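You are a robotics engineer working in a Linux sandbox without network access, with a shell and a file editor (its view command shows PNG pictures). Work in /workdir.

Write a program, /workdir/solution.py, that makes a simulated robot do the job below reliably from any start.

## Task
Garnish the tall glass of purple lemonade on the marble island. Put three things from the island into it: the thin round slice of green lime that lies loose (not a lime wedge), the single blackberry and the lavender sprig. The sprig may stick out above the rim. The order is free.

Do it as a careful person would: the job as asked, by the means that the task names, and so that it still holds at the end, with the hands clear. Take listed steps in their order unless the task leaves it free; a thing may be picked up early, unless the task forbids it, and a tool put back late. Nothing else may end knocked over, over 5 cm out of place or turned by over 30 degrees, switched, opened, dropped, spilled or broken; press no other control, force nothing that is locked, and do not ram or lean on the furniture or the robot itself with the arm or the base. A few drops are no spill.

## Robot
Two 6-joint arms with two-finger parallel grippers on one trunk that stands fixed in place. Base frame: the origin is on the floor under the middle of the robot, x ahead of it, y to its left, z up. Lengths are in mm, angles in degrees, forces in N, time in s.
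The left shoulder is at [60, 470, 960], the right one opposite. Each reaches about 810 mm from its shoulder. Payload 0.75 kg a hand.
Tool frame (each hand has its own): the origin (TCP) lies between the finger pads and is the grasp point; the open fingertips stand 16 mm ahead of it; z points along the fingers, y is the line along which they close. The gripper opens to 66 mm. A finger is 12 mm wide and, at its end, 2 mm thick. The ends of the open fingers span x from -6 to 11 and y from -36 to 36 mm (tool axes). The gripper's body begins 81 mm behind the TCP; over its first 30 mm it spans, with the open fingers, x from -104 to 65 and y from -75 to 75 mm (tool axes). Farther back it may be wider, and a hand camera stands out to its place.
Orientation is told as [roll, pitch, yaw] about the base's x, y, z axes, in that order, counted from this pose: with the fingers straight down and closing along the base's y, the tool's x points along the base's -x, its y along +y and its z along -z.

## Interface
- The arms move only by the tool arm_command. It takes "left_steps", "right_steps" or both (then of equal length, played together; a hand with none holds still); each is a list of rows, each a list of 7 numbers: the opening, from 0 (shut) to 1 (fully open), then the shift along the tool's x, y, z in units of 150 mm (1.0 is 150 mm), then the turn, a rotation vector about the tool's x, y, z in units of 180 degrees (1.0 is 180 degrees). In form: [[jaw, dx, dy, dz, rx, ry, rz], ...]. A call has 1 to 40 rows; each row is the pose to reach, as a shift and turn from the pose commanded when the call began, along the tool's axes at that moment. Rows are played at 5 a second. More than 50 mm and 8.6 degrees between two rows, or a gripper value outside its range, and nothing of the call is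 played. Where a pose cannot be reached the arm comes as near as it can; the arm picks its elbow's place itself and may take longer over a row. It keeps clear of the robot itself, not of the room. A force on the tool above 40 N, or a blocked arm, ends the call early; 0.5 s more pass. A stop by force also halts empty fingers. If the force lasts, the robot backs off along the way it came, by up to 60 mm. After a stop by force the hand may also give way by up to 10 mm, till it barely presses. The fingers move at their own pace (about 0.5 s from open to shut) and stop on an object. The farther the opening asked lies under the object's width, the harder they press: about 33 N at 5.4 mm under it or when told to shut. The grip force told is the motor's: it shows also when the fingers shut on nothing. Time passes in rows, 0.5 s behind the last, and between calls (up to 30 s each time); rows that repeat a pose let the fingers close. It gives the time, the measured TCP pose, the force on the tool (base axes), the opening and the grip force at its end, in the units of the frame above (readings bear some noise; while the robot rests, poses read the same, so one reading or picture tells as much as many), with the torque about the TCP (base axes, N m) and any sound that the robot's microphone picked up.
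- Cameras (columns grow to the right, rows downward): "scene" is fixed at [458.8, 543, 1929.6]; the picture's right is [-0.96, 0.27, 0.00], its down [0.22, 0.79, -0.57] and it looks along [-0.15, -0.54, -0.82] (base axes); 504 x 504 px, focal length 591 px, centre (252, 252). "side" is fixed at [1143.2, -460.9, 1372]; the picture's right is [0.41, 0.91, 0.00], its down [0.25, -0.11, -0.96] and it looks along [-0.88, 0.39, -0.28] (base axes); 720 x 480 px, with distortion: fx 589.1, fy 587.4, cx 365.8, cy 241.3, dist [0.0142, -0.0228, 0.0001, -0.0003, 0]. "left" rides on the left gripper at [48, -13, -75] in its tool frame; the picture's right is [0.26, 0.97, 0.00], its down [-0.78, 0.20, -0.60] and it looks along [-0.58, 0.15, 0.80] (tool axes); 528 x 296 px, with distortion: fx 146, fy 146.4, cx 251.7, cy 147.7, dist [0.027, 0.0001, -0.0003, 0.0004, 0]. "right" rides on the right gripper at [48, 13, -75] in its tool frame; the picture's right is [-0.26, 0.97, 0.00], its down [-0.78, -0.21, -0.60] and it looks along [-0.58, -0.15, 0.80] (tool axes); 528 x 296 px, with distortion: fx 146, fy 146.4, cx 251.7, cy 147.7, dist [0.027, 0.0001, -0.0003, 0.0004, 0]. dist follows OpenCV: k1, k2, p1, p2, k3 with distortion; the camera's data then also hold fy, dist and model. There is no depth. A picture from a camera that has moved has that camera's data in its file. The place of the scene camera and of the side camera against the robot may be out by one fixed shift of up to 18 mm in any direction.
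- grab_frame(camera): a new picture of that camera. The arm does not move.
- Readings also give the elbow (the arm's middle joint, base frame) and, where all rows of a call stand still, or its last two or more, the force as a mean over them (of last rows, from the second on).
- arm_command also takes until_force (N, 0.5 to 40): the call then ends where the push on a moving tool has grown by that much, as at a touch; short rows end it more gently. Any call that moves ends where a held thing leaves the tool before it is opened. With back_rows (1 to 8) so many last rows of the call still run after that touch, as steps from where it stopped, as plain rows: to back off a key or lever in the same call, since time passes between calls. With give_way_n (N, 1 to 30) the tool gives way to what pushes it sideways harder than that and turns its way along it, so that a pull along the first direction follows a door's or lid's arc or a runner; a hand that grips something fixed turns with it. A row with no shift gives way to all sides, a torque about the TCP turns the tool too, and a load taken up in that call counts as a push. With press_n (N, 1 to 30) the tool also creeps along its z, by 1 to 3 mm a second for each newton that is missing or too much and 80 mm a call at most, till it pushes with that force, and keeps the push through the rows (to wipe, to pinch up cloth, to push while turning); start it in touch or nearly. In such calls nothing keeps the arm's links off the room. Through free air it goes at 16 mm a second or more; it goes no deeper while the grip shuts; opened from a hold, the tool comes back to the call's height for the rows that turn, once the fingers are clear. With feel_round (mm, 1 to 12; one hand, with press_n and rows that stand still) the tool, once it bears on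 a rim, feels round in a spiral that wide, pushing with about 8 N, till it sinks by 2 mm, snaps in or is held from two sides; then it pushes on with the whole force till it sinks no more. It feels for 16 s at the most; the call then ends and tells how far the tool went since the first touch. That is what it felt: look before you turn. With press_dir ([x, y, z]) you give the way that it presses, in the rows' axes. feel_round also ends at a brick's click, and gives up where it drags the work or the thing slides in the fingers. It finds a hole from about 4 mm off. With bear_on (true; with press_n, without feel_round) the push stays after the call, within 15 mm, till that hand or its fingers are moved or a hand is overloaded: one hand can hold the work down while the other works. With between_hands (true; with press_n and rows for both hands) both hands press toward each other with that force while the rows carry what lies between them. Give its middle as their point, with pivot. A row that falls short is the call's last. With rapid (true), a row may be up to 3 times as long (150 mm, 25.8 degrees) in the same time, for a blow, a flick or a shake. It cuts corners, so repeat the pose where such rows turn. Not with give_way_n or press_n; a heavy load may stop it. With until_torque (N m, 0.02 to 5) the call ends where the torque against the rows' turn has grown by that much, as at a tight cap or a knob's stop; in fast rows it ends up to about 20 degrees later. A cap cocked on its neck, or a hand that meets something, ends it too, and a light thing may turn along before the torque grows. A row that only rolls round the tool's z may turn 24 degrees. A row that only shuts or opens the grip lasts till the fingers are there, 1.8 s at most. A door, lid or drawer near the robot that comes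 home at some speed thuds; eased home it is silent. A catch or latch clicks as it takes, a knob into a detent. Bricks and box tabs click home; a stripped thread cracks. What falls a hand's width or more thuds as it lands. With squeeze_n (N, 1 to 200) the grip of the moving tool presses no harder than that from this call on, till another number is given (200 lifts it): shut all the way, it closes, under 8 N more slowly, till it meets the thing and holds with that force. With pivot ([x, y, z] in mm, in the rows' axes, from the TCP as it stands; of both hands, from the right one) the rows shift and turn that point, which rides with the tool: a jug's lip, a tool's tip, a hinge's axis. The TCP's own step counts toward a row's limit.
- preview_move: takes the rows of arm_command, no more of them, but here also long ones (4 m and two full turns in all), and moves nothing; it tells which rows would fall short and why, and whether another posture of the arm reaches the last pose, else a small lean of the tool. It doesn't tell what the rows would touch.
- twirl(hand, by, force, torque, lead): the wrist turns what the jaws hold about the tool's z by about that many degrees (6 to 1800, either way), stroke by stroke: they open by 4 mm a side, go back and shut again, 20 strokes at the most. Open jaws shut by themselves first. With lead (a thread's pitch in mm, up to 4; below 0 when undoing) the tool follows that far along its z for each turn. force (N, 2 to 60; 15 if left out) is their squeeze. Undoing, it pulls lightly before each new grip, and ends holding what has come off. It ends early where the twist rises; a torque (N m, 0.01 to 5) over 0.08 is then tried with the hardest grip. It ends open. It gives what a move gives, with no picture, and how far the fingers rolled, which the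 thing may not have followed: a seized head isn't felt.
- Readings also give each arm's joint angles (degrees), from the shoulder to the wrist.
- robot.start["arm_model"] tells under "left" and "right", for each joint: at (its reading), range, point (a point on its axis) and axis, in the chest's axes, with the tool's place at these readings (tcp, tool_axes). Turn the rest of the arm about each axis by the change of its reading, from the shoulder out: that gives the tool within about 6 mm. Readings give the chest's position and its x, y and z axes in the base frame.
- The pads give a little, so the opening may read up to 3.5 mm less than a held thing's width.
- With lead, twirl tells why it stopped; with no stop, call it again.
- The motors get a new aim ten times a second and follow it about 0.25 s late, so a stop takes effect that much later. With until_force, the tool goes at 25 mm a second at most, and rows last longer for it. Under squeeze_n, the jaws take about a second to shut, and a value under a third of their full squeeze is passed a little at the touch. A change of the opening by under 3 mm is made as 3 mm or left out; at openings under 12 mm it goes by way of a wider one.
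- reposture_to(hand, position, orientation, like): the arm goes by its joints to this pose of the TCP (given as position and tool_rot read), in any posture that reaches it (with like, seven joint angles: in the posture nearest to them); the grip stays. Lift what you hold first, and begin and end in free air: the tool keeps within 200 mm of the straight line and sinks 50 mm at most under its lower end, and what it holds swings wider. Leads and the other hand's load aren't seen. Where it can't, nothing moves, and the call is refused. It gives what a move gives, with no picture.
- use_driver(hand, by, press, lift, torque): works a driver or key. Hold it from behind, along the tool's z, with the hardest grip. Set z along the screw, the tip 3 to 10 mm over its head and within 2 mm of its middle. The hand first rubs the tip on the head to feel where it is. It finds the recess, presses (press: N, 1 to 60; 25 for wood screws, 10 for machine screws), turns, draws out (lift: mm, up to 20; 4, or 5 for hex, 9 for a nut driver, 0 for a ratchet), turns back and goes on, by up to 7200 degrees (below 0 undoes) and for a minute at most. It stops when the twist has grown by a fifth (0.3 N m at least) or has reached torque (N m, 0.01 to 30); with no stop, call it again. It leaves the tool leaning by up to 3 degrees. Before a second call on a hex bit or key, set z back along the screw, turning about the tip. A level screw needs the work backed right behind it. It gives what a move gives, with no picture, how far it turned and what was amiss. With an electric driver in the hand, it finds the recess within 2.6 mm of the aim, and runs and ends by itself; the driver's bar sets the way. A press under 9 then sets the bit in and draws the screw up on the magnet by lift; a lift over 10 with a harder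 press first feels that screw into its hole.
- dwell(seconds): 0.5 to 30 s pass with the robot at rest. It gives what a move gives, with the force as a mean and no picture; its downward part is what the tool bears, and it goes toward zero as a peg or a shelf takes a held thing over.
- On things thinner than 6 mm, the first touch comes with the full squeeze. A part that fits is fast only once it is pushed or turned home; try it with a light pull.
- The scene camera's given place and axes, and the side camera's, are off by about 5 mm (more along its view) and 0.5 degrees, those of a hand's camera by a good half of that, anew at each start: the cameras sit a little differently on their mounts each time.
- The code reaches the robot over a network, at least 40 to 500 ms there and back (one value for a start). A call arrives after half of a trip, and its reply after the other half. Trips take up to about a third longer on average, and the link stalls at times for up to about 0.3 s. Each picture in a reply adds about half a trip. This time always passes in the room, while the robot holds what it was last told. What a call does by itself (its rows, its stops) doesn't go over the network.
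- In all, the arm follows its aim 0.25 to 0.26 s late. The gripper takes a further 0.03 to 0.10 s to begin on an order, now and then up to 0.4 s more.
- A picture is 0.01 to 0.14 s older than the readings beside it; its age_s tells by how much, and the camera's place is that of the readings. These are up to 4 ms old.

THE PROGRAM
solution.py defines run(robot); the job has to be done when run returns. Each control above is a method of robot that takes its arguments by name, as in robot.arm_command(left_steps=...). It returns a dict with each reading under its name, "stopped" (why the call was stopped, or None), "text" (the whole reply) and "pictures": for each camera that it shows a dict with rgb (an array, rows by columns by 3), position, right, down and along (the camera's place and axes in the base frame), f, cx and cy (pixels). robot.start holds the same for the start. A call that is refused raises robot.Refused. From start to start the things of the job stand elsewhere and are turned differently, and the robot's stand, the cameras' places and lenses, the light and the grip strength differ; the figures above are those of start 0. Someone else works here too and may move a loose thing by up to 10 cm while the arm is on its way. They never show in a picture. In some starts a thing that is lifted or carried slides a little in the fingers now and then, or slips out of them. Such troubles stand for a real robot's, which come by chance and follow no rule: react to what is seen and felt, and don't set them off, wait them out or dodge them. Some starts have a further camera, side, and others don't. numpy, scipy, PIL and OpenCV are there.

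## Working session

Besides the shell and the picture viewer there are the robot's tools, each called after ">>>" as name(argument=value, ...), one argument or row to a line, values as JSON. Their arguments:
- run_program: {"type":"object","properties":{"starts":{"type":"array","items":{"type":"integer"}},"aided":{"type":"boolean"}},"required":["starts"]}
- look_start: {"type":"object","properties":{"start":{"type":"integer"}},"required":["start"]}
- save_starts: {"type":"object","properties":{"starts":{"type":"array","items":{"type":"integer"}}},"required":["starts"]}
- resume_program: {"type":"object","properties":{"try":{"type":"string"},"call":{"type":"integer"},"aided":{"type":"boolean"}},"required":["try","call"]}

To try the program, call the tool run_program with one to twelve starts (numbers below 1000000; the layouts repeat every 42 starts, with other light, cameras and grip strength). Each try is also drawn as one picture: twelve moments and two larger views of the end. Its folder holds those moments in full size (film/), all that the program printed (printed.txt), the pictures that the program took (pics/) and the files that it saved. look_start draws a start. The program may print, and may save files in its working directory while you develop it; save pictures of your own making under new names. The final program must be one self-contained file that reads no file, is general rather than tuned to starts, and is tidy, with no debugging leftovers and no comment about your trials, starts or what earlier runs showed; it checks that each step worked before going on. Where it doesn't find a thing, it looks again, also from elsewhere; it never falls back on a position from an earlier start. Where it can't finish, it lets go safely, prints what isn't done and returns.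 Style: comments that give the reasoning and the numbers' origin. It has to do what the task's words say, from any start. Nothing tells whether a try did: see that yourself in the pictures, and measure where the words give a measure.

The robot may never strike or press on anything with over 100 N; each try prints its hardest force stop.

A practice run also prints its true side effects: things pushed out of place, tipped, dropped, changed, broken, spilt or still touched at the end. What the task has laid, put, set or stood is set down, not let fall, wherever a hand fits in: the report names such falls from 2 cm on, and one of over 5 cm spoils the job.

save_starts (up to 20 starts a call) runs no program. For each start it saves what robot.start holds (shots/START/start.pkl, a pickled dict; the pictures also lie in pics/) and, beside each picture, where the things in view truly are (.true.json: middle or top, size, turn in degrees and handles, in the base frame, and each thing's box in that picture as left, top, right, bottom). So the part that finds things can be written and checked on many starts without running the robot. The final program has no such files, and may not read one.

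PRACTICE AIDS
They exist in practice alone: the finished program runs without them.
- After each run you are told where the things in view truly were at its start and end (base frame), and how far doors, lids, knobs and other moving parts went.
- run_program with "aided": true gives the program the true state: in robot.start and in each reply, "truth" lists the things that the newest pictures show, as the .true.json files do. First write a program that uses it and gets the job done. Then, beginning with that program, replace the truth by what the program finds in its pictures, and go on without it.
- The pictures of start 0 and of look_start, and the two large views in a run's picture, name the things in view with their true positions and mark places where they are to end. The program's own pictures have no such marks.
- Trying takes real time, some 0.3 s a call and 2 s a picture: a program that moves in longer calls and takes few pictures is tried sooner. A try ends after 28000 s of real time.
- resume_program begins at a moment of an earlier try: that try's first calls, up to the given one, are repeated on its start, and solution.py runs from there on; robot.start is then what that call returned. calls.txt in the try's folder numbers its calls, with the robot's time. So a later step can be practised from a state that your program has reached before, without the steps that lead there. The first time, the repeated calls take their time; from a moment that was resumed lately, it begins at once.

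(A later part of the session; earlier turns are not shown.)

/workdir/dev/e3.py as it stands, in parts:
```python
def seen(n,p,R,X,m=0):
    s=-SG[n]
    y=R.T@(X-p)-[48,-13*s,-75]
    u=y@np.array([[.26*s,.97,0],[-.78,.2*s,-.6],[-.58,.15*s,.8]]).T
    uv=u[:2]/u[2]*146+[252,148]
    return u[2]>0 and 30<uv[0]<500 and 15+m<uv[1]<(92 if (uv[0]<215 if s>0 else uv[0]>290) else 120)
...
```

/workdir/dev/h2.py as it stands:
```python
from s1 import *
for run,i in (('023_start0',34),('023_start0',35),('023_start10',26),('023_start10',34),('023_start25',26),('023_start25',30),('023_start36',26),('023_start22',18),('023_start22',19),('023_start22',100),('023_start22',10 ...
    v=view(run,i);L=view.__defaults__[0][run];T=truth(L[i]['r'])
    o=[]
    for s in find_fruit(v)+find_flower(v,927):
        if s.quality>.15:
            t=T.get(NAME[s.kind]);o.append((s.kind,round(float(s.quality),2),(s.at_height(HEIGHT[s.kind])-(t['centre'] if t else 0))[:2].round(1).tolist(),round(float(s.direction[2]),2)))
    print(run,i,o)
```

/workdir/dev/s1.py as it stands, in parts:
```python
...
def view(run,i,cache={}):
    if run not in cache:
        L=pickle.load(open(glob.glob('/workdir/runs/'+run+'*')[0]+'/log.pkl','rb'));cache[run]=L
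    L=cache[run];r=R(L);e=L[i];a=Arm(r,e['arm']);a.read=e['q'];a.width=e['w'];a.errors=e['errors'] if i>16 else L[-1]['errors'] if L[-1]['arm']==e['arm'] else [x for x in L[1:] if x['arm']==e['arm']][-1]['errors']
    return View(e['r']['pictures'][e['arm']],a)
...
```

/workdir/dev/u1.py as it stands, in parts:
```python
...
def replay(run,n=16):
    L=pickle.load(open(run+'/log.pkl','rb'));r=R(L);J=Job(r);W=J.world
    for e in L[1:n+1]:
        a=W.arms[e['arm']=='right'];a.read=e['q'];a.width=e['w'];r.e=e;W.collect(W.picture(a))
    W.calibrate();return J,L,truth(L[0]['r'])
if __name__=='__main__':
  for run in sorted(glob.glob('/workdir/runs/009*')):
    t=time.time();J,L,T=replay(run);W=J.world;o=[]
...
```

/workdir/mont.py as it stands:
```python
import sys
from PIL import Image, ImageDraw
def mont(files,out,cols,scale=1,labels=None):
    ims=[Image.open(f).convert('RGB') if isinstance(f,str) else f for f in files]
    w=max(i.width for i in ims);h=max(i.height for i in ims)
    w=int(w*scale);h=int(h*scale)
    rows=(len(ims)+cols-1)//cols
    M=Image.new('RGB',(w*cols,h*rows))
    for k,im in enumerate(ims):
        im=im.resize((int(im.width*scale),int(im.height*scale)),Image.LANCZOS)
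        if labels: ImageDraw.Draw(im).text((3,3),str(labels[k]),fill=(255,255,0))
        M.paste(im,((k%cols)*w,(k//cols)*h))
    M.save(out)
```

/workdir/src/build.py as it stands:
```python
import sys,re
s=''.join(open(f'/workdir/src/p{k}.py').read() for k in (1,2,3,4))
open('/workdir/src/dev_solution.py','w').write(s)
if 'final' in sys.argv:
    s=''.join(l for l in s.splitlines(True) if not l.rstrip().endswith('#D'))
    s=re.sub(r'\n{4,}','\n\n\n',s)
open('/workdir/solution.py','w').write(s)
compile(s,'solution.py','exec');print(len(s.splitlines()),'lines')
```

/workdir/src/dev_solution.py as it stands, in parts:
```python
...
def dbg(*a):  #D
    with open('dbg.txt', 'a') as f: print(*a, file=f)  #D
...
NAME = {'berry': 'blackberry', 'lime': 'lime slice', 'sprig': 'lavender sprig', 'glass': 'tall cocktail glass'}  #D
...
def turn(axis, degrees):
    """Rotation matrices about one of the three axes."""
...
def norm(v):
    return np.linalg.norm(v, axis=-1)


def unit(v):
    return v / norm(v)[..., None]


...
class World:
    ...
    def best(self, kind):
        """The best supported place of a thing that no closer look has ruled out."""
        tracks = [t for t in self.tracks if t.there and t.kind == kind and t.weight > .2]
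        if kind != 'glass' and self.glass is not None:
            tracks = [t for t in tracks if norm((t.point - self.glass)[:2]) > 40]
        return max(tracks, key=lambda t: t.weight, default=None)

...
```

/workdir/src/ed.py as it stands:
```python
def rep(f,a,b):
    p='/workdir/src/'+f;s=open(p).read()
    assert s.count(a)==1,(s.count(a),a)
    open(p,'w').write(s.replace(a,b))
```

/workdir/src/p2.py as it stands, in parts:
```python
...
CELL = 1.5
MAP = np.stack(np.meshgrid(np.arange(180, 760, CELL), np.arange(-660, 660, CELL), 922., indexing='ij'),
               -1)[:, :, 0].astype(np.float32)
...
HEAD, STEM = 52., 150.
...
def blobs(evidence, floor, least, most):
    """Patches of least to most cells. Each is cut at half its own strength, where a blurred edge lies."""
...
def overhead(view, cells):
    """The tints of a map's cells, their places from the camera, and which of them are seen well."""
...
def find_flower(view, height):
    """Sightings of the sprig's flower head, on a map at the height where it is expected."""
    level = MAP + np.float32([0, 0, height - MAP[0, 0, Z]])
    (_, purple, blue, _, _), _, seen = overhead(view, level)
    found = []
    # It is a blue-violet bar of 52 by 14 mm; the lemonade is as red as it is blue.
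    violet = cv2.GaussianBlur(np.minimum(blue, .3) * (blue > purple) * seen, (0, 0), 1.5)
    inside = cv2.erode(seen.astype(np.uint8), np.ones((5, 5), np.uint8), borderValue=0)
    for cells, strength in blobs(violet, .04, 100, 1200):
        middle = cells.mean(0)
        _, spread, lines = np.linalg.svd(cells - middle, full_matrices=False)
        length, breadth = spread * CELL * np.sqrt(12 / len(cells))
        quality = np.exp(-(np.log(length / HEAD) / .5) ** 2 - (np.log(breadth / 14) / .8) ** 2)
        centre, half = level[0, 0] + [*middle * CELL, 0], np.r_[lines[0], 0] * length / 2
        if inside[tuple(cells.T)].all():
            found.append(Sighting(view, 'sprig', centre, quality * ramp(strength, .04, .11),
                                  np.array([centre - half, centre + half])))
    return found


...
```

```bash
cd /workdir/dev; cat > h3.py <<'E'
from s1 import *
import re
def ff(view,height):
    level = MAP + np.float32([0, 0, height - MAP[0, 0, Z]])
    (_, purple, blue, _, _), sight, seen = overhead(view, level)
    violet = cv2.GaussianBlur(np.minimum(blue, .3) * (blue > purple) * seen, (0, 0), 1.5)
    inside = cv2.erode(seen.astype(np.uint8), np.ones((5, 5), np.uint8), borderValue=0)
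    o=[]
    for cells, strength in blobs(violet, .04, 100, 1200):
        middle = cells.mean(0)
        _, spread, lines = np.linalg.svd(cells - middle, full_matrices=False)
        length, breadth = spread * CELL * np.sqrt(12 / len(cells))
        s=sight[tuple(middle.round().astype(int))]
        o.append((round(length),round(breadth),round(float(strength),2),bool(inside[tuple(cells.T)].all()),round(float(unit(s)[2]),2),round(float(norm(s))),round(abs(float(unit(s[:2])@lines[0])),2)))
    return o
for run in sorted(glob.glob('/workdir/runs/023*')+glob.glob('/workdir/runs/016*')):
    d=open(run+'/dbg.txt').read().split('===== sprig')[1]
    d=d.split('sprig down')[0]
    idx=[int(m) for m in re.findall(r'pic (\d+) ',d)][-4:]
    h=float(re.findall(r'track \[\s*\S+\s+\S+\s+([\d.]+)',d)[-1])
    for i in idx:
        v=view(os.path.basename(run),i) if run[-2]!='t' or 1 else None
        print(run[-11:],i,ff(v,h))
for i in (100,101): print(ff(view('023_start22',i),927))
E
sed -i "s#glob.glob('/workdir/runs/'+run+'\*')\[0\]#(['/workdir/runs/'+run] if os.path.isdir('/workdir/runs/'+run) else glob.glob('/workdir/runs/'+run+'*'))[0]#" s1.py; python3 h3.py
```

```text
/016_start0 167 [(44, 10, 0.16, True, -0.97, 217, 0.28)]
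/016_start0 168 [(49, 9, 0.13, True, -0.97, 217, 0.98)]
/016_start0 169 [(65, 10, 0.17, True, -0.67, 148, 1.0)]
/016_start0 170 [(67, 11, 0.16, True, -0.57, 118, 1.0)]
016_start22 43 [(62, 11, 0.19, True, -0.84, 222, 0.97)]
016_start22 44 [(60, 12, 0.21, True, -0.85, 221, 0.95)]
016_start22 45 [(63, 11, 0.2, True, -0.84, 152, 0.95)]
016_start22 46 [(63, 11, 0.2, True, -0.8, 115, 0.95)]
/016_start3 32 [(53, 11, 0.16, True, -0.92, 221, 0.15)]
/016_start3 33 [(57, 11, 0.19, True, -0.97, 222, 0.98)]
/016_start3 34 [(54, 10, 0.18, True, -0.99, 151, 0.08)]
/016_start3 35 [(55, 10, 0.16, True, -0.99, 114, 0.36)]
016_start31 34 [(41, 11, 0.16, True, -0.62, 220, 0.94)]
016_start31 35 [(43, 15, 0.16, True, -0.62, 220, 0.51)]
016_start31 36 [(55, 12, 0.17, True, -0.61, 160, 0.84)]
016_start31 37 [(78, 13, 0.18, True, -0.5, 136, 0.91)]
/016_start5 34 [(51, 10, 0.18, True, -0.97, 218, 0.39)]
/016_start5 35 [(49, 11, 0.19, True, -0.97, 221, 0.99)]
/016_start5 36 [(53, 10, 0.18, True, -1.0, 150, 0.22)]
/016_start5 37 [(63, 9, 0.14, True, -0.99, 114, 0.54)]
/016_start7 31 [(52, 11, 0.16, True, -0.84, 222, 0.49)]
/016_start7 32 [(52, 12, 0.19, True, -0.84, 222, 0.99)]
/016_start7 33 [(54, 12, 0.19, True, -0.97, 156, 0.5)]
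/016_start7 34 [(54, 11, 0.19, True, -0.96, 121, 0.61)]
/023_start0 103 [(52, 10, 0.12, True, -0.84, 223, 0.55)]
/023_start0 104 [(48, 9, 0.15, True, -0.97, 221, 0.84)]
/023_start0 105 [(45, 10, 0.17, True, -0.99, 156, 0.42)]
/023_start0 106 [(42, 10, 0.18, True, -0.99, 121, 0.34)]
023_start10 62 [(54, 12, 0.19, True, -0.93, 211, 0.29)]
023_start10 63 [(48, 11, 0.2, True, -0.92, 214, 0.82)]
023_start10 64 [(52, 11, 0.2, True, -1.0, 141, 0.07)]
023_start10 65 [(55, 11, 0.18, True, -0.99, 106, 0.37)]
023_start22 102 [(74, 12, 0.21, True, -0.6, 224, 0.98)]
023_start22 103 [(59, 12, 0.22, True, -0.85, 219, 0.89)]
023_start22 104 [(64, 11, 0.2, True, -0.77, 150, 0.97)]
023_start22 105 [(64, 11, 0.2, True, -0.73, 121, 0.96)]
023_start25 39 [(57, 12, 0.19, True, -0.92, 215, 1.0)]
023_start25 40 [(57, 13, 0.19, True, -0.84, 219, 0.6)]
023_start25 41 [(68, 12, 0.2, True, -0.64, 148, 0.98)]
023_start25 42 [(72, 11, 0.22, True, -0.6, 121, 0.99)]
023_start26 40 [(49, 11, 0.18, True, -0.98, 215, 0.86)]
023_start26 41 [(49, 12, 0.2, True, -0.97, 217, 0.72)]
023_start26 42 [(54, 11, 0.17, True, -0.99, 148, 0.23)]
023_start26 43 [(56, 10, 0.16, True, -0.99, 110, 0.53)]
023_start36 39 [(56, 11, 0.13, True, -0.83, 224, 0.21)]
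023_start36 40 [(60, 11, 0.19, True, -0.92, 222, 0.96)]
023_start36 41 [(54, 10, 0.19, True, -0.99, 151, 0.39)]
023_start36 42 [(52, 10, 0.18, True, -0.99, 116, 0.53)]
[(83, 11, 0.21, True, -0.48, 154, 1.0)]
[(82, 11, 0.21, True, -0.46, 126, 0.99)]
```

```bash
cd /workdir/src; cat > /tmp/e.py <<'E'
import sys;sys.path.insert(0,'/workdir/src')
from ed import rep
rep('p2.py','''    (_, purple, blue, _, _), _, seen = overhead(view, level)
    found = []
    # It is a blue-violet bar of 52 by 14 mm; the lemonade is as red as it is blue.''','''    (_, purple, blue, _, _), sight, seen = overhead(view, level)
    found = []
    # It is a blue-violet bar, 52 mm long and 12 mm thick; the lemonade is as red as it is blue.''')
rep('p2.py','''        quality = np.exp(-(np.log(length / HEAD) / .5) ** 2 - (np.log(breadth / 14) / .8) ** 2)
''','''        # Seen from aslant, its thickness adds to the patch along the line of sight.
        ray = sight[tuple(middle.astype(int))]
        longer, broader = 12 * np.abs(lines @ ray[:2] / ray[Z])
        quality = np.exp(-(np.log(length / (HEAD + longer)) / .5) ** 2
                         - (np.log(breadth / np.hypot(12, broader)) / .8) ** 2)
''')
E
python3 /tmp/e.py; python3 build.py; cd ../dev; python3 h2.py | grep -E " 10[01] "; cat > u2.py <<'E'
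from u1 import *
for run in sorted(glob.glob('/workdir/runs/009*')+glob.glob('/workdir/runs/016*')+glob.glob('/workdir/runs/023*')):
    t=time.time();J,L,T=replay(run);W=J.world;o=[]
    for k in NAME:
        b=W.best(k);tt=T[NAME[k]];Xt=np.array(tt['centre'],float)
        if k=='sprig':Xt=Xt+turn(2,tt['yaw'])@[70,1,-2]
        o.append((k[0],round(float(b.weight),1),(b.point-Xt).round().astype(int).tolist()[:3 if k=='sprig' else 2]) if b else None)
    print(run[-11:],round(W.rms,2),*o,[(t.kind[0],round(float(t.weight),1)) for t in W.tracks if t is not W.best(t.kind) and t.weight>.2])
E
python3 u2.py
```

```text
1357 lines
023_start22 100 [('sprig', 0.94, [38.0, 74.1], -0.48)]
023_start22 101 [('sprig', 0.96, [38.4, 74.1], -0.46)]
/009_start0 0.33 ('b', 6.2, [-1, -1]) ('l', 5.6, [0, -1]) ('s', 0.6, [0, 2, 19]) ('g', 8.4, [1, 1]) []
009_start10 0.59 ('b', 3.5, [-4, 7]) ('l', 4.5, [-1, 6]) ('s', 3.4, [5, -17, -11]) ('g', 7.3, [-3, 6]) [('b', 0.4), ('b', 0.4), ('b', 0.3), ('b', 0.3)]
009_start11 0.54 ('b', 7.2, [-3, -1]) ('l', 5.5, [-1, -1]) ('s', 4.8, [-2, 5, 3]) ('g', 6.1, [-2, -1]) [('b', 0.2), ('b', 0.2)]
009_start13 0.46 ('b', 3.7, [-1, 3]) ('l', 4.7, [0, 2]) ('s', 3.0, [-2, -2, 1]) ('g', 7.1, [-2, 2]) [('b', 0.3), ('b', 0.2), ('b', 0.2)]
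009_start18 0.5 ('b', 5.9, [-2, 1]) ('l', 2.7, [0, 1]) ('s', 10.0, [6, 4, 3]) ('g', 10.1, [-1, 0]) []
009_start22 0.5 ('b', 8.7, [-3, 3]) ('l', 7.0, [-2, 2]) ('s', 5.3, [5, 4, 2]) ('g', 7.1, [-3, 1]) []
/009_start3 0.52 ('b', 6.9, [5, -2]) ('l', 6.0, [4, -2]) ('s', 5.4, [-1, -7, 2]) ('g', 9.9, [4, -2]) [('b', 0.2), ('b', 0.2), ('b', 0.2)]
009_start31 0.41 ('b', 5.4, [-2, 3]) ('l', 4.3, [-1, 2]) ('s', 7.2, [-1, 5, 3]) ('g', 10.1, [-3, 2]) [('b', 0.3)]
009_start34 0.58 ('b', 4.1, [0, 3]) ('l', 4.7, [0, 3]) ('s', 2.9, [-6, -1, 6]) ('g', 6.3, [-1, 0]) [('s', 0.5), ('g', 0.2), ('g', 0.2)]
009_start38 0.59 ('b', 5.0, [-4, -4]) ('l', 2.6, [-1, -4]) ('s', 8.4, [-6, -1, 4]) ('g', 8.0, [-4, -5]) [('b', 0.3), ('b', 0.3)]
/009_start5 0.37 ('b', 6.4, [2, -1]) ('l', 3.2, [2, -1]) ('s', 3.5, [0, -4, 2]) ('g', 8.1, [0, -1]) []
/009_start7 0.44 ('b', 3.9, [-2, 0]) ('l', 6.0, [1, 0]) ('s', 4.4, [4, -4, 7]) ('g', 6.9, [-1, 0]) []
/016_start0 0.32 ('b', 6.4, [-2, -1]) ('l', 5.5, [-1, -1]) ('s', 0.3, [-1, 2, 14]) ('g', 8.3, [0, 0]) [('g', 0.3)]
016_start22 0.48 ('b', 8.6, [-4, 3]) ('l', 7.1, [-2, 2]) ('s', 4.6, [5, 4, 2]) ('g', 7.9, [-3, 1]) []
/016_start3 0.51 ('b', 6.0, [5, -2]) ('l', 6.0, [4, -2]) ('s', 5.5, [-1, -6, 2]) ('g', 9.4, [4, -2]) [('b', 0.2), ('b', 0.2), ('b', 0.2)]
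016_start31 0.39 ('b', 5.5, [-2, 2]) ('l', 4.4, [-2, 2]) ('s', 7.3, [-1, 5, 2]) ('g', 10.1, [-4, 2]) [('b', 0.3)]
/016_start5 0.36 ('b', 6.2, [2, 1]) ('l', 3.1, [3, 0]) ('s', 3.5, [0, -5, 1]) ('g', 7.1, [2, 0]) []
/016_start7 0.45 ('b', 3.7, [-2, 0]) ('l', 5.9, [1, 0]) ('s', 4.4, [4, -3, 7]) ('g', 6.8, [-1, 0]) []
/023_start0 0.31 ('b', 6.3, [-1, -1]) ('l', 5.5, [-1, -1]) ('s', 0.8, [-3, -1, 17]) ('g', 8.6, [0, 0]) [('g', 0.3)]
023_start10 0.6 ('b', 4.5, [-4, 5]) ('l', 4.5, [-2, 4]) ('s', 3.8, [0, -15, -6]) ('g', 7.4, [-6, 4]) [('b', 0.4), ('b', 0.3), ('b', 0.3), ('b', 0.3)]
023_start22 0.48 ('b', 8.6, [-4, 3]) ('l', 7.1, [-3, 2]) ('s', 4.7, [4, 4, 2]) ('g', 7.3, [-4, 2]) []
023_start25 0.59 ('b', 8.9, [-3, -2]) ('l', 5.6, [-3, -2]) ('s', 5.1, [4, 4, 0]) ('g', 7.1, [-3, 0]) []
023_start26 0.44 ('b', 5.3, [5, 0]) ('l', 4.5, [6, 0]) ('s', 3.9, [-2, -1, -1]) ('g', 7.5, [5, -1]) [('b', 0.2)]
023_start36 0.7 ('b', 3.3, [1, 2]) ('l', 3.2, [4, 2]) ('s', 5.5, [-1, -2, -1]) ('g', 6.0, [1, 4]) [('b', 0.3), ('b', 0.2), ('s', 0.2)]
```

>>> run_program(
  starts=[1,2,4,6,8,9,11,13],
  aided=true,
)

```text
start 1: the program ran to its end; ended at 365 s after 207 calls; force stops 0; side effects: none; picture: runs/028_start1/film.png
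truly, at the start (base frame, mm): lime slice middle [467.0, 266.0, 919.0], turned -56.0 degrees; tall cocktail glass middle [446.0, 28.0, 994.0], turned 90.0 degrees; blackberry middle [471.0, 129.0, 927.0], turned 52.0 degrees; lavender sprig middle [426.0, -176.0, 927.0], turned 105.0 degrees; large shaker tin middle [365.0, 488.0, 1003.0], turned 90.0 degrees; small glass jug middle [438.0, 604.0, 948.0], turned 90.0 degrees; copper teapot handle middle [643.0, -448.0, 1091.0], turned to -0.0 degrees (shut -124.0, open 124.0); small shaker tin middle [596.0, 563.0, 977.0], turned 90.0 degrees; small glass lid middle [643.0, -448.0, 1046.0], turned 90.0 degrees; ribbed glass teapot middle [633.0, -432.0, 975.0], turned 123.0 degrees; sugar syrup cup middle [641.0, 406.0, 965.0], turned 90.0 degrees; black napkin middle [578.0, 676.0, 917.0], its own corners [[671.0, 610.0, 916.0], [672.0, 616.0, 917.0], [664.0, 614.0, 918.0], [664.0, 616.0, 919.0]], 26% lying open; wide glass lid middle [609.0, 666.0, 935.0], turned 90.0 degrees; long bar spoon middle [607.0, 723.0, 921.0], turned -175.0 degrees
truly, at the end (base frame, mm): lime slice middle [446.0, 16.0, 1039.0], turned -116.0 degrees; tall cocktail glass middle [446.0, 28.0, 994.0], turned 90.0 degrees; blackberry middle [443.0, 18.0, 938.0], turned 23.0 degrees; lavender sprig middle [451.0, 9.0, 1029.0], turned -146.0 degrees; large shaker tin middle [365.0, 488.0, 1003.0], turned 90.0 degrees; small glass jug middle [438.0, 604.0, 948.0], turned 90.0 degrees; copper teapot handle middle [643.0, -448.0, 1091.0], turned to -0.0 degrees (shut -124.0, open 124.0); small glass lid middle [643.0, -448.0, 1046.0], turned 90.0 degrees; sugar syrup cup middle [641.0, 406.0, 965.0], turned 90.0 degrees; ribbed glass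 teapot middle [633.0, -432.0, 975.0], turned 123.0 degrees
truly, parts that move: copper teapot handle turns from -124 (shut) to 124 (open) degrees: -0 at the start, -0 to -0 on the way, -0 at the end; island linen drawer slides from 0 (shut) to 400 (open) mm: 0 at the start, 0 to 0 on the way, 0 at the end
Trying again: the lime slice does not show between the fingers.
Trying again: the left hand has no room to look at the lime slice.
Trying again: the left hand has no room to look at the lime slice.
Trying again: the left hand has no room to look at the lime slice.
Trying again: the left hand has no room to look at the lime slice.
Trying again: the left hand has no room to look at the lime slice.
Trying again: the left hand has no room to look at the lime slice.
Trying again: the left hand has no room to look at the lime slice.
Trying again: the left hand has no room to look at the lime slice.
Trying again: the left hand has no room to look at the lime slice.
Trying again: the stem does not show from both sides.
Not in the glass: the lime slice.

start 2: the program ran to its end; ended at 346 s after 188 calls; force stops 0; side effects: blackberry broken; picture: runs/028_start2/film.png
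truly, at the start (base frame, mm): lime slice middle [462.0, 280.0, 919.0], turned -98.0 degrees; tall cocktail glass middle [446.0, 28.0, 994.0], turned 90.0 degrees; blackberry middle [440.0, 106.0, 927.0], turned 118.0 degrees; lavender sprig middle [452.0, -232.0, 927.0], turned 76.0 degrees; large shaker tin middle [365.0, 488.0, 1003.0], turned 90.0 degrees; small glass jug middle [438.0, 604.0, 948.0], turned 90.0 degrees; copper teapot handle middle [643.0, -448.0, 1091.0], turned to -0.0 degrees (shut -124.0, open 124.0); small shaker tin middle [596.0, 563.0, 977.0], turned 90.0 degrees; small glass lid middle [643.0, -448.0, 1046.0], turned 90.0 degrees; ribbed glass teapot middle [633.0, -432.0, 975.0], turned 123.0 degrees; sugar syrup cup middle [641.0, 406.0, 965.0], turned 90.0 degrees; black napkin middle [578.0, 676.0, 917.0], its own corners [[671.0, 610.0, 916.0], [672.0, 616.0, 917.0], [664.0, 614.0, 918.0], [664.0, 616.0, 919.0]], 26% lying open; wide glass lid middle [609.0, 666.0, 935.0], turned 90.0 degrees; long bar spoon middle [607.0, 723.0, 921.0], turned -175.0 degrees
truly, at the end (base frame, mm): lime slice middle [447.0, 15.0, 1043.0], turned 146.0 degrees; tall cocktail glass middle [446.0, 28.0, 994.0], turned 90.0 degrees; blackberry middle [465.0, 32.0, 937.0], turned -28.0 degrees; lavender sprig middle [448.0, 0.0, 1031.0], turned -142.0 degrees; large shaker tin middle [365.0, 488.0, 1003.0], turned 90.0 degrees; small glass jug middle [438.0, 604.0, 948.0], turned 90.0 degrees; small shaker tin middle [596.0, 563.0, 977.0], turned 90.0 degrees; copper teapot handle middle [643.0, -448.0, 1091.0], turned to -0.0 degrees (shut -124.0, open 124.0); small glass lid middle [643.0, -448.0, 1046.0], turned 90.0 degrees; sugar syrup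 cup middle [641.0, 406.0, 965.0], turned 90.0 degrees; ribbed glass teapot middle [633.0, -432.0, 975.0], turned 123.0 degrees
truly, parts that move: copper teapot handle turns from -124 (shut) to 124 (open) degrees: -0 at the start, -0 to -0 on the way, -0 at the end; island linen drawer slides from 0 (shut) to 400 (open) mm: 0 at the start, 0 to 0 on the way, 0 at the end
Trying again: the lime slice does not show between the fingers.
Trying again: the stem does not show from both sides.
Trying again: the stem does not show from both sides.
All three things are in the glass.

start 4: the program ran to its end; ended at 538 s after 228 calls; force stops 0; side effects: none; picture: runs/028_start4/film.png
truly, at the start (base frame, mm): lime slice middle [450.0, 267.0, 919.0], turned -62.0 degrees; tall cocktail glass middle [446.0, 28.0, 994.0], turned 90.0 degrees; blackberry middle [403.0, 175.0, 927.0], turned 129.0 degrees; lavender sprig middle [381.0, -283.0, 927.0], turned -91.0 degrees; large shaker tin middle [365.0, 488.0, 1003.0], turned 90.0 degrees; small glass jug middle [438.0, 604.0, 948.0], turned 90.0 degrees; copper teapot handle middle [643.0, -448.0, 1091.0], turned to -0.0 degrees (shut -124.0, open 124.0); small shaker tin middle [596.0, 563.0, 977.0], turned 90.0 degrees; small glass lid middle [643.0, -448.0, 1046.0], turned 90.0 degrees; ribbed glass teapot middle [633.0, -432.0, 975.0], turned 123.0 degrees; sugar syrup cup middle [641.0, 406.0, 965.0], turned 90.0 degrees; black napkin middle [578.0, 676.0, 917.0], its own corners [[671.0, 610.0, 916.0], [672.0, 616.0, 917.0], [664.0, 614.0, 918.0], [664.0, 616.0, 919.0]], 26% lying open; wide glass lid middle [609.0, 666.0, 935.0], turned 90.0 degrees; long bar spoon middle [607.0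, 723.0, 921.0], turned -175.0 degrees
truly, at the end (base frame, mm): lime slice middle [451.0, 16.0, 1050.0], turned -127.0 degrees; tall cocktail glass middle [446.0, 28.0, 994.0], turned 90.0 degrees; blackberry middle [444.0, 22.0, 940.0], turned 43.0 degrees; lavender sprig middle [458.0, 27.0, 1033.0], turned -163.0 degrees; large shaker tin middle [365.0, 488.0, 1003.0], turned 90.0 degrees; small glass jug middle [438.0, 604.0, 948.0], turned 90.0 degrees; small shaker tin middle [596.0, 563.0, 977.0], turned 90.0 degrees; copper teapot handle middle [643.0, -448.0, 1091.0], turned to -0.0 degrees (shut -124.0, open 124.0); small glass lid middle [643.0, -448.0, 1046.0], turned 90.0 degrees; sugar syrup cup middle [641.0, 406.0, 965.0], turned 90.0 degrees; ribbed glass teapot middle [633.0, -432.0, 975.0], turned 123.0 degrees
truly, parts that move: copper teapot handle turns from -124 (shut) to 124 (open) degrees: -0 at the start, -0 to -0 on the way, -0 at the end; island linen drawer slides from 0 (shut) to 400 (open) mm: 0 at the start, 0 to 0 on the way, 0 at the end
Trying again: the lime slice does not show between the fingers.
Trying again: the stem does not show from both sides.
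Trying again: the stem does not show from both sides.
Trying again: the stem does not show from both sides.
All three things are in the glass.

start 6: the program ran to its end; ended at 355 s after 153 calls; force stops 0; side effects: none; picture: runs/028_start6/film.png
truly, at the start (base frame, mm): lime slice middle [396.0, 332.0, 919.0], turned 45.0 degrees; tall cocktail glass middle [446.0, 78.0, 994.0], turned 90.0 degrees; blackberry middle [381.0, 176.0, 927.0], turned -65.0 degrees; lavender sprig middle [405.0, -234.0, 927.0], turned -36.0 degrees; large shaker tin middle [365.0, 538.0, 1003.0], turned 90.0 degrees; small glass jug middle [438.0, 654.0, 948.0], turned 90.0 degrees; copper teapot handle middle [643.0, -398.0, 1091.0], turned to -0.0 degrees (shut -124.0, open 124.0); small glass lid middle [643.0, -398.0, 1046.0], turned 90.0 degrees; small shaker tin middle [596.0, 613.0, 977.0], turned 90.0 degrees; sugar syrup cup middle [641.0, 456.0, 965.0], turned 90.0 degrees; ribbed glass teapot middle [633.0, -382.0, 975.0], turned 123.0 degrees; ice cube middle [427.0, 88.0, 1041.0], turned -120.0 degrees; ice cube middle [458.0, 84.0, 1038.0], turned 27.0 degrees
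truly, at the end (base frame, mm): lime slice middle [440.0, 66.0, 1044.0], turned 35.0 degrees; tall cocktail glass middle [446.0, 78.0, 994.0], turned 90.0 degrees; blackberry middle [439.0, 93.0, 937.0], turned -95.0 degrees; lavender sprig middle [431.0, 63.0, 1033.0], turned 70.0 degrees; large shaker tin middle [365.0, 538.0, 1003.0], turned 90.0 degrees; small glass jug middle [438.0, 654.0, 948.0], turned 90.0 degrees; copper teapot handle middle [643.0, -398.0, 1091.0], turned to -0.0 degrees (shut -124.0, open 124.0); small glass lid middle [643.0, -398.0, 1046.0], turned 90.0 degrees; ice cube middle [435.0, 97.0, 1045.0], turned -150.0 degrees; sugar syrup cup middle [641.0, 456.0, 965.0], turned 90.0 degrees; ribbed glass teapot middle [633.0, -382.0, 975.0], turned 123.0 degrees
truly, parts that move: copper teapot handle turns from -124 (shut) to 124 (open) degrees: -0 at the start, -0 to -0 on the way, -0 at the end; island linen drawer slides from 0 (shut) to 400 (open) mm: 0 at the start, 0 to 0 on the way, 0 at the end
All three things are in the glass.

start 8: the program ran to its end; ended at 342 s after 163 calls; force stops 0; side effects: none; picture: runs/028_start8/film.png
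truly, at the start (base frame, mm): lime slice middle [426.0, 118.0, 919.0], turned -6.0 degrees; tall cocktail glass middle [446.0, 28.0, 994.0], turned 90.0 degrees; blackberry middle [460.0, 235.0, 927.0], turned -19.0 degrees; lavender sprig middle [407.0, -384.0, 927.0], turned -77.0 degrees; large shaker tin middle [365.0, 488.0, 1003.0], turned 90.0 degrees; small glass jug middle [438.0, 604.0, 948.0], turned 90.0 degrees; copper teapot handle middle [643.0, -448.0, 1091.0], turned to -0.0 degrees (shut -124.0, open 124.0); small shaker tin middle [596.0, 563.0, 977.0], turned 90.0 degrees; small glass lid middle [643.0, -448.0, 1046.0], turned 90.0 degrees; ribbed glass teapot middle [633.0, -432.0, 975.0], turned 123.0 degrees; sugar syrup cup middle [641.0, 406.0, 965.0], turned 90.0 degrees; black napkin middle [578.0, 676.0, 917.0], its own corners [[671.0, 610.0, 916.0], [672.0, 616.0, 917.0], [664.0, 614.0, 918.0], [664.0, 616.0, 919.0]], 26% lying open; wide glass lid middle [609.0, 666.0, 935.0], turned 90.0 degrees; long bar spoon middle [607.0, 723.0, 921.0], turned -175.0 degrees
truly, at the end (base frame, mm): lime slice middle [453.0, 15.0, 1046.0], turned -133.0 degrees; tall cocktail glass middle [446.0, 28.0, 994.0], turned 90.0 degrees; blackberry middle [458.0, 15.0, 939.0], turned -172.0 degrees; lavender sprig middle [456.0, 30.0, 1034.0], turned 134.0 degrees; large shaker tin middle [365.0, 488.0, 1003.0], turned 90.0 degrees; small glass jug middle [438.0, 604.0, 948.0], turned 90.0 degrees; copper teapot handle middle [643.0, -448.0, 1091.0], turned to -0.0 degrees (shut -124.0, open 124.0); small shaker tin middle [596.0, 563.0, 977.0], turned 90.0 degrees; small glass lid middle [643.0, -448.0, 1046.0], turned 90.0 degrees; ribbed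 glass teapot middle [633.0, -432.0, 975.0], turned 123.0 degrees
truly, parts that move: copper teapot handle turns from -124 (shut) to 124 (open) degrees: -0 at the start, -0 to -0 on the way, -0 at the end; island linen drawer slides from 0 (shut) to 400 (open) mm: 0 at the start, 0 to 0 on the way, 0 at the end
All three things are in the glass.

start 9: the program ran to its end; ended at 687 s after 416 calls; force stops 0; side effects: blackberry broken; picture: runs/028_start9/film.png
truly, at the start (base frame, mm): lime slice middle [468.0, 222.0, 919.0], turned -13.0 degrees; tall cocktail glass middle [446.0, -22.0, 994.0], turned 90.0 degrees; blackberry middle [453.0, 306.0, 927.0], turned -180.0 degrees; lavender sprig middle [425.0, -196.0, 927.0], turned -168.0 degrees; large shaker tin middle [365.0, 438.0, 1003.0], turned 90.0 degrees; small glass jug middle [438.0, 554.0, 948.0], turned 90.0 degrees; copper teapot handle middle [643.0, -498.0, 1091.0], turned to -0.0 degrees (shut -124.0, open 124.0); small shaker tin middle [596.0, 513.0, 977.0], turned 90.0 degrees; small glass lid middle [643.0, -498.0, 1046.0], turned 90.0 degrees; ribbed glass teapot middle [633.0, -482.0, 975.0], turned 123.0 degrees; black napkin middle [578.0, 626.0, 917.0], its own corners [[671.0, 560.0, 916.0], [672.0, 566.0, 917.0], [664.0, 564.0, 918.0], [664.0, 566.0, 919.0]], 26% lying open; sugar syrup cup middle [641.0, 356.0, 965.0], turned 90.0 degrees; wide glass lid middle [609.0, 616.0, 935.0], turned 90.0 degrees; long bar spoon middle [607.0, 673.0, 921.0], turned -175.0 degrees; vodka bottle middle [480.0, 843.0, 1067.0], turned 82.0 degrees; round glass teapot middle [682.0, -345.0, 961.0], turned 118.0 degrees
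truly, at the end (base frame, mm): lime slice middle [457.0, -28.0, 1048.0], turned -64.0 degrees; tall cocktail glass middle [446.0, -22.0, 994.0], turned 90.0 degrees; blackberry middle [445.0, 310.0, 927.0], turned 178.0 degrees; lavender sprig middle [457.0, -26.0, 1030.0], turned 103.0 degrees; large shaker tin middle [365.0, 438.0, 1003.0], turned 90.0 degrees; small glass jug middle [438.0, 554.0, 948.0], turned 90.0 degrees; small shaker tin middle [596.0, 513.0, 977.0], turned 90.0 degrees; copper teapot handle middle [643.0, -498.0, 1091.0], turned to -0.0 degrees (shut -124.0, open 124.0); small glass lid middle [643.0, -498.0, 1046.0], turned 90.0 degrees; ribbed glass teapot middle [633.0, -482.0, 975.0], turned 123.0 degrees; black napkin middle [578.0, 626.0, 917.0], its own corners [[671.0, 560.0, 916.0], [672.0, 566.0, 917.0], [664.0, 564.0, 918.0], [664.0, 566.0, 919.0]], 26% lying open
truly, parts that move: copper teapot handle turns from -124 (shut) to 124 (open) degrees: -0 at the start, -0 to -0 on the way, -0 at the end; island linen drawer slides from 0 (shut) to 400 (open) mm: 0 at the start, 0 to 0 on the way, 0 at the end; island barware drawer slides from 0 (shut) to 400 (open) mm: 0 at the start, 0 to 0 on the way, 0 at the end
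Trying again: the fingers have not got hold of the blackberry.
Trying again: the fingers have not got hold of the blackberry.
Trying again: the fingers have not got hold of the blackberry.
Trying again: the fingers have not got hold of the blackberry.
Trying again: the fingers have not got hold of the blackberry.
Trying again: the fingers have not got hold of the blackberry.
Trying again: the fingers have not got hold of the blackberry.
Trying again: the fingers have not got hold of the blackberry.
Trying again: the fingers have not got hold of the blackberry.
Trying again: the fingers have not got hold of the blackberry.
Trying again: the lime slice does not show between the fingers.
Not in the glass: the blackberry.

start 11: the program ran to its end; ended at 357 s after 193 calls; force stops 0; side effects: none; picture: runs/028_start11/film.png
truly, at the start (base frame, mm): lime slice middle [518.0, 174.0, 919.0], turned -125.0 degrees; tall cocktail glass middle [496.0, -22.0, 994.0], turned 90.0 degrees; blackberry middle [428.0, 221.0, 927.0], turned 53.0 degrees; lavender sprig middle [564.0, -253.0, 927.0], turned 104.0 degrees; large shaker tin middle [415.0, 438.0, 1003.0], turned 90.0 degrees; small glass jug middle [488.0, 554.0, 948.0], turned 90.0 degrees; small shaker tin middle [646.0, 513.0, 977.0], turned 90.0 degrees; copper teapot handle middle [693.0, -498.0, 1091.0], turned to -0.0 degrees (shut -124.0, open 124.0); small glass lid middle [693.0, -498.0, 1046.0], turned 90.0 degrees; ribbed glass teapot middle [683.0, -482.0, 975.0], turned 123.0 degrees; black napkin middle [628.0, 626.0, 917.0], its own corners [[721.0, 560.0, 916.0], [722.0, 566.0, 917.0], [714.0, 564.0, 918.0], [714.0, 566.0, 919.0]], 26% lying open
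truly, at the end (base frame, mm): lime slice middle [510.0, -14.0, 1043.0], turned 149.0 degrees; tall cocktail glass middle [496.0, -22.0, 994.0], turned 90.0 degrees; blackberry middle [494.0, -25.0, 938.0], turned -121.0 degrees; lavender sprig middle [506.0, -26.0, 1033.0], turned 179.0 degrees; large shaker tin middle [415.0, 438.0, 1003.0], turned 90.0 degrees; small glass jug middle [488.0, 554.0, 948.0], turned 90.0 degrees; copper teapot handle middle [693.0, -498.0, 1091.0], turned to -0.0 degrees (shut -124.0, open 124.0)
truly, parts that move: copper teapot handle turns from -124 (shut) to 124 (open) degrees: -0 at the start, -0 to -0 on the way, -0 at the end; island linen drawer slides from 0 (shut) to 400 (open) mm: 0 at the start, 0 to 0 on the way, 0 at the end
Trying again: the lime slice does not show between the fingers.
Trying again: the left hand cannot look at the lime slice.
Trying again: the left hand cannot look at the lime slice.
Trying again: the left hand cannot look at the lime slice.
Trying again: the left hand cannot look at the lime slice.
Trying again: the left hand cannot look at the lime slice.
Trying again: the left hand cannot look at the lime slice.
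Trying again: the left hand cannot look at the lime slice.
Trying again: the left hand cannot look at the lime slice.
Trying again: the left hand cannot look at the lime slice.
Not in the glass: the lime slice.

start 13: the program ran to its end; ended at 327 s after 158 calls; force stops 0; side effects: none; picture: runs/028_start13/film.png
truly, at the start (base frame, mm): lime slice middle [478.0, 244.0, 919.0], turned 83.0 degrees; tall cocktail glass middle [496.0, -22.0, 994.0], turned 90.0 degrees; blackberry middle [416.0, 240.0, 927.0], turned -173.0 degrees; lavender sprig middle [458.0, -371.0, 927.0], turned -26.0 degrees; large shaker tin middle [415.0, 438.0, 1003.0], turned 90.0 degrees; small glass jug middle [488.0, 554.0, 948.0], turned 90.0 degrees; small shaker tin middle [646.0, 513.0, 977.0], turned 90.0 degrees; copper teapot handle middle [693.0, -498.0, 1091.0], turned to -0.0 degrees (shut -124.0, open 124.0); small glass lid middle [693.0, -498.0, 1046.0], turned 90.0 degrees; ribbed glass teapot middle [683.0, -482.0, 975.0], turned 123.0 degrees; black napkin middle [628.0, 626.0, 917.0], its own corners [[721.0, 560.0, 916.0], [722.0, 566.0, 917.0], [714.0, 564.0, 918.0], [714.0, 566.0, 919.0]], 26% lying open; long bar spoon middle [657.0, 673.0, 921.0], turned -175.0 degrees
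truly, at the end (base frame, mm): lime slice middle [497.0, -31.0, 1039.0], turned 65.0 degrees; tall cocktail glass middle [496.0, -22.0, 994.0], turned 90.0 degrees; blackberry middle [491.0, -38.0, 941.0], turned 74.0 degrees; lavender sprig middle [498.0, -35.0, 1032.0], turned 177.0 degrees; large shaker tin middle [415.0, 438.0, 1003.0], turned 90.0 degrees; small glass jug middle [488.0, 554.0, 948.0], turned 90.0 degrees; small shaker tin middle [646.0, 513.0, 977.0], turned 90.0 degrees; copper teapot handle middle [693.0, -498.0, 1091.0], turned to -0.0 degrees (shut -124.0, open 124.0)
truly, parts that move: copper teapot handle turns from -124 (shut) to 124 (open) degrees: -0 at the start, -0 to -0 on the way, -0 at the end; island linen drawer slides from 0 (shut) to 400 (open) mm: 0 at the start, 0 to 0 on the way, 0 at the end
All three things are in the glass.
```

```bash
cd /workdir/runs; for r in 028_start*; do echo $r; sed -n '/===== berry/,/===== lime/p' $r/dbg.txt | sed '/SETBACK/q' | grep -E "   grip [0-9]|STOP|berry (down|shut|lifted)" | sed -E 's/to glass.*//; s/   grip //; s/\[ *[0-9.]+ +[-0-9. ]+ (9[0-9.]+) *\]$/z\1/' | tr '\n' '|' | cut -c1-900; echo; done
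```

```text
028_start1
44.0 -> 44.1 0.1 [ 431.2  165.  1055.5]|  > berry down tcp [465.8 138.  936.4] true [471. 129. 927.] 52.0 0 in hand [-3.7 -3.6 13. ] |26.5 -> 27.1 0.0 z936.9|23.5 -> 23.1 0.1 z936.9|25.5 -> 26.0 0.1 z936.9|22.4 -> 22.1 0.0 z936.9|24.5 -> 25.0 0.1 z936.9|21.4 -> 21.0 0.0 z937.5|23.5 -> 23.9 0.0 z937.5|20.2 -> 20.2 0.5 z937.5|22.5 -> 23.1 0.0 z937.5|19.5 -> 19.5 1.4 z937.7|  > berry shut tcp [466.6 137.4 937.7] true [472. 129. 927.] 50.0 0 in hand [-2.8 -3.  14. ] |  > berry lifted tcp [444.9 156.5 987.3] true [450. 149. 977.] 50.0 0 in hand [-2.4 -2.5 13.2] |27.5 -> 27.5 0.2 [ 439.3   34.4 1080.5]|66.0 -> 65.5 0.1 [ 352.2  142.2 1159.3]|

028_start11
44.0 -> 44.0 0.1 [ 425.8  218.1 1061.7]|  > berry down tcp [424.7 218.7 933. ] true [428. 221. 927.] 53.0 0 in hand [-0.9  3.7  6.1] |26.5 -> 27.0 0.1 z933.|23.4 -> 23.0 0.0 z933.|25.5 -> 25.9 0.0 z933.|22.2 -> 22.1 0.0 z933.|24.5 -> 25.0 0.1 z933.|21.4 -> 21.0 0.2 z933.8|23.5 -> 24.0 0.0 z933.8|20.4 -> 20.3 0.8 z933.8|22.5 -> 23.4 0.1 z933.8|19.8 -> 19.8 1.1 z933.8|21.5 -> 19.8 1.0 z933.8|STOP stopped in row 3 (left hand): the held thing left the tool; the commanded pose is now the measured one [425.5 219.1 933.8] 17.8 2.3 [0.2, 0.4, -0.3] 110.3|17.2 -> 17.8 1.8 z933.3|  > berry shut tcp [425.3 219.2 933.3] true [429. 221. 927.] 54.0 0 in hand [-1.4  3.4  6.5] |  > berry lifted tcp [420.4 222.2 998.2] true [424. 225. 992.] 54.0 1 in hand [-0.7  4.2  6.4] |25.8 -> 25.8 0.0 [ 490.1  -16.2 1084.8]|66.0 -> 65.8 0.0 [ 401.9   88.5 1155. ]|

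028_start13
44.0 -> 44.1 0.1 [ 415.3  241.5 1061.1]|  > berry down tcp [417.7 240.1 935. ] true [416. 240. 927.] -173.0 0 in hand [ 2.4 -0.9  7.8] |26.5 -> 27.0 0.1 z935.1|23.4 -> 23.1 0.1 z935.1|25.5 -> 26.1 0.1 z935.1|22.5 -> 21.9 0.1 z935.1|24.5 -> 24.9 0.1 z935.1|21.2 -> 21.0 0.1 z935.1|23.5 -> 24.0 0.1 z935.1|20.4 -> 20.1 0.3 z935.1|22.5 -> 23.1 0.1 z935.|19.5 -> 19.5 1.3 z935.|21.5 -> 22.5 0.1 z935.8|18.9 -> 19.2 1.9 z935.8|  > berry shut tcp [418.  239.9 935.8] true [416. 239. 927.] -172.0 0 in hand [ 2.5 -1.8  8.6] |  > berry lifted tcp [411.3 242.6 991.3] true [409. 242. 983.] -172.0 1 in hand [ 2.7 -1.7  8. ] |27.2 -> 27.0 0.0 [ 487.2  -16.5 1084.5]|66.0 -> 66.0 0.1 [ 402.6   86.9 1156.8]|

028_start2
44.0 -> 44.0 0.1 [ 399.   134.2 1055.9]|  > berry down tcp [435.9 114.6 932.5] true [440. 106. 927.] 118.0 0 in hand [ 4.7 -4.1  9. ] |26.5 -> 27.0 0.1 z932.2|23.4 -> 22.9 0.0 z932.|25.5 -> 26.0 0.0 z932.3|22.4 -> 22.0 0.1 z931.9|24.5 -> 25.1 0.1 z932.1|21.5 -> 21.1 0.5 z931.3|23.5 -> 24.2 0.1 z931.8|20.6 -> 20.1 1.2 z932.2|22.5 -> 23.2 0.1 z932.2|19.6 -> 19.8 1.1 z932.2|21.5 -> 19.8 0.9 z932.2|STOP stopped in row 3 (left hand): the held thing left the tool; the commanded pose is now the measured one [437.2 115.1 932.1] 17.4 2.3 [3.9, -1.9, 1.5] 108.9|17.2 -> 17.4 2.0 z932.2|  > berry shut tcp [437.1 114.9 932.2] true [440. 106. 927.] 120.0 0 in hand [ 5.1 -2.9  8.9] |  > berry lifted tcp [438.5 144.9 985.1] true [442. 136. 980.] 120.0 0 in hand [ 5.2 -3.5  8.8] |25.4 -> 25.4 0.0 [ 439.2   29.2 1082.6]|66.0 -> 65.4 0.0 [ 349.3  133.8 1161.6]|

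028_start4
44.0 -> 44.1 0.1 [ 402.7  178.8 1062.7]|  > berry down tcp [403.2 175.1 937.4] true [403. 175. 927.] 129.0 0 in hand [ 1.6 -0.2 10.3] |26.5 -> 26.9 0.0 z937.9|23.2 -> 23.1 0.1 z938.4|25.5 -> 25.9 0.1 z938.4|22.2 -> 22.0 0.0 z938.4|24.5 -> 24.8 0.1 z938.5|21.2 -> 21.0 0.0 z938.5|23.5 -> 24.1 0.0 z938.5|20.5 -> 20.3 0.3 z938.5|22.5 -> 23.1 0.1 z938.9|19.5 -> 18.9 3.7 z938.9|  > berry shut tcp [403.5 174.2 938.9] true [401. 173. 927.] 132.0 0 in hand [ 3.3 -2.3 11.6] |  > berry lifted tcp [396.  176.7 995.4] true [395. 175. 983.] 132.0 0 in hand [ 1.7 -2.1 12.3] |26.9 -> 26.9 0.0 [ 441.4   32.3 1078.3]|66.0 -> 65.8 0.0 [ 355.6  139.5 1160.5]|

028_start6
44.0 -> 44.1 0.0 [ 380.8  174.7 1063.8]|  > berry down tcp [376.1 176.3 936. ] true [381. 176. 927.] -65.0 0 in hand [-1.1 -0.3 10.2] |26.5 -> 27.0 0.1 z935.8|23.4 -> 23.0 0.0 z936.|25.5 -> 26.0 0.0 z936.|22.4 -> 22.0 0.1 z935.7|24.5 -> 25.1 0.0 z936.2|21.5 -> 21.1 0.1 z935.8|23.5 -> 23.9 0.0 z935.9|20.2 -> 20.1 0.2 z935.8|22.5 -> 23.2 0.0 z936.1|19.6 -> 19.6 1.0 z936.|21.5 -> 22.6 0.0 z936.5|18.0 -> 18.6 3.7 z936.|  > berry shut tcp [376.  175.9 936. ] true [381. 175. 927.] -65.0 0 in hand [-1.2 -0.9 10.2] |  > berry lifted tcp [351.6 174.5 987.8] true [356. 174. 978.] -65.0 0 in hand [-0.4 -0.5 10.8] |26.6 -> 26.6 0.0 [ 440.2   79.9 1081.8]|66.0 -> 65.5 0.2 [ 350.5  186.9 1159.2]|

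028_start8
44.0 -> 44.0 0.1 [ 456.3  239.4 1062.9]|  > berry down tcp [455.  239.2 935.9] true [460. 235. 927.] -19.0 0 in hand [-3.8 -1.1 10.3] |26.5 -> 27.0 0.1 z936.2|23.4 -> 23.0 0.0 z936.1|25.5 -> 26.0 0.1 z936.2|22.4 -> 22.0 0.0 z936.3|24.5 -> 25.0 0.1 z936.2|21.4 -> 21.0 0.0 z936.2|23.5 -> 24.0 0.0 z936.4|20.4 -> 20.2 0.6 z936.2|22.5 -> 23.2 0.0 z935.6|19.6 -> 19.4 1.0 z935.7|21.5 -> 22.6 0.0 z935.7|18.0 -> 18.5 3.2 z936.1|  > berry shut tcp [455.7 241.2 936.1] true [460. 237. 927.] -19.0 0 in hand [-3.3 -1.5 10.4] |  > berry lifted tcp [441.8 248.  991.6] true [447. 244. 983.] -20.0 0 in hand [-4.  -0.7  9.9] |26.5 -> 26.5 0.0 [ 441.8   36.1 1078.8]|66.0 -> 66.0 0.2 [ 352.7  139.4 1160.6]|

028_start9
44.0 -> 43.9 0.0 [ 439.6  288.2 1057.8]|  > berry down tcp [447.9 296.9 933. ] true [453. 306. 927.] -180.0 0 in hand [7.3 1.7 9.5] |26.5 -> 27.0 0.0 z932.9|23.4 -> 23.0 0.1 z932.9|25.5 -> 26.0 0.1 z932.8|22.4 -> 22.0 0.0 z932.9|24.5 -> 25.0 0.0 z932.9|21.4 -> 21.1 0.0 z933.|23.5 -> 24.1 0.2 z932.5|20.5 -> 20.3 0.3 z932.5|22.5 -> 23.3 0.1 z932.7|19.7 -> 19.8 1.2 z932.7|21.5 -> 19.8 1.0 z932.7|STOP stopped in row 3 (left hand): the held thing left the tool; the commanded pose is now the measured one [447.8 296.6 932.7] 16.6 0.5 [-2.4, 1.3, -0.1] 108.8|17.2 -> 16.8 0.1 z932.8|20.5 -> 20.8 0.1 z932.5|17.2 -> 16.8 0.0 z932.5|
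```

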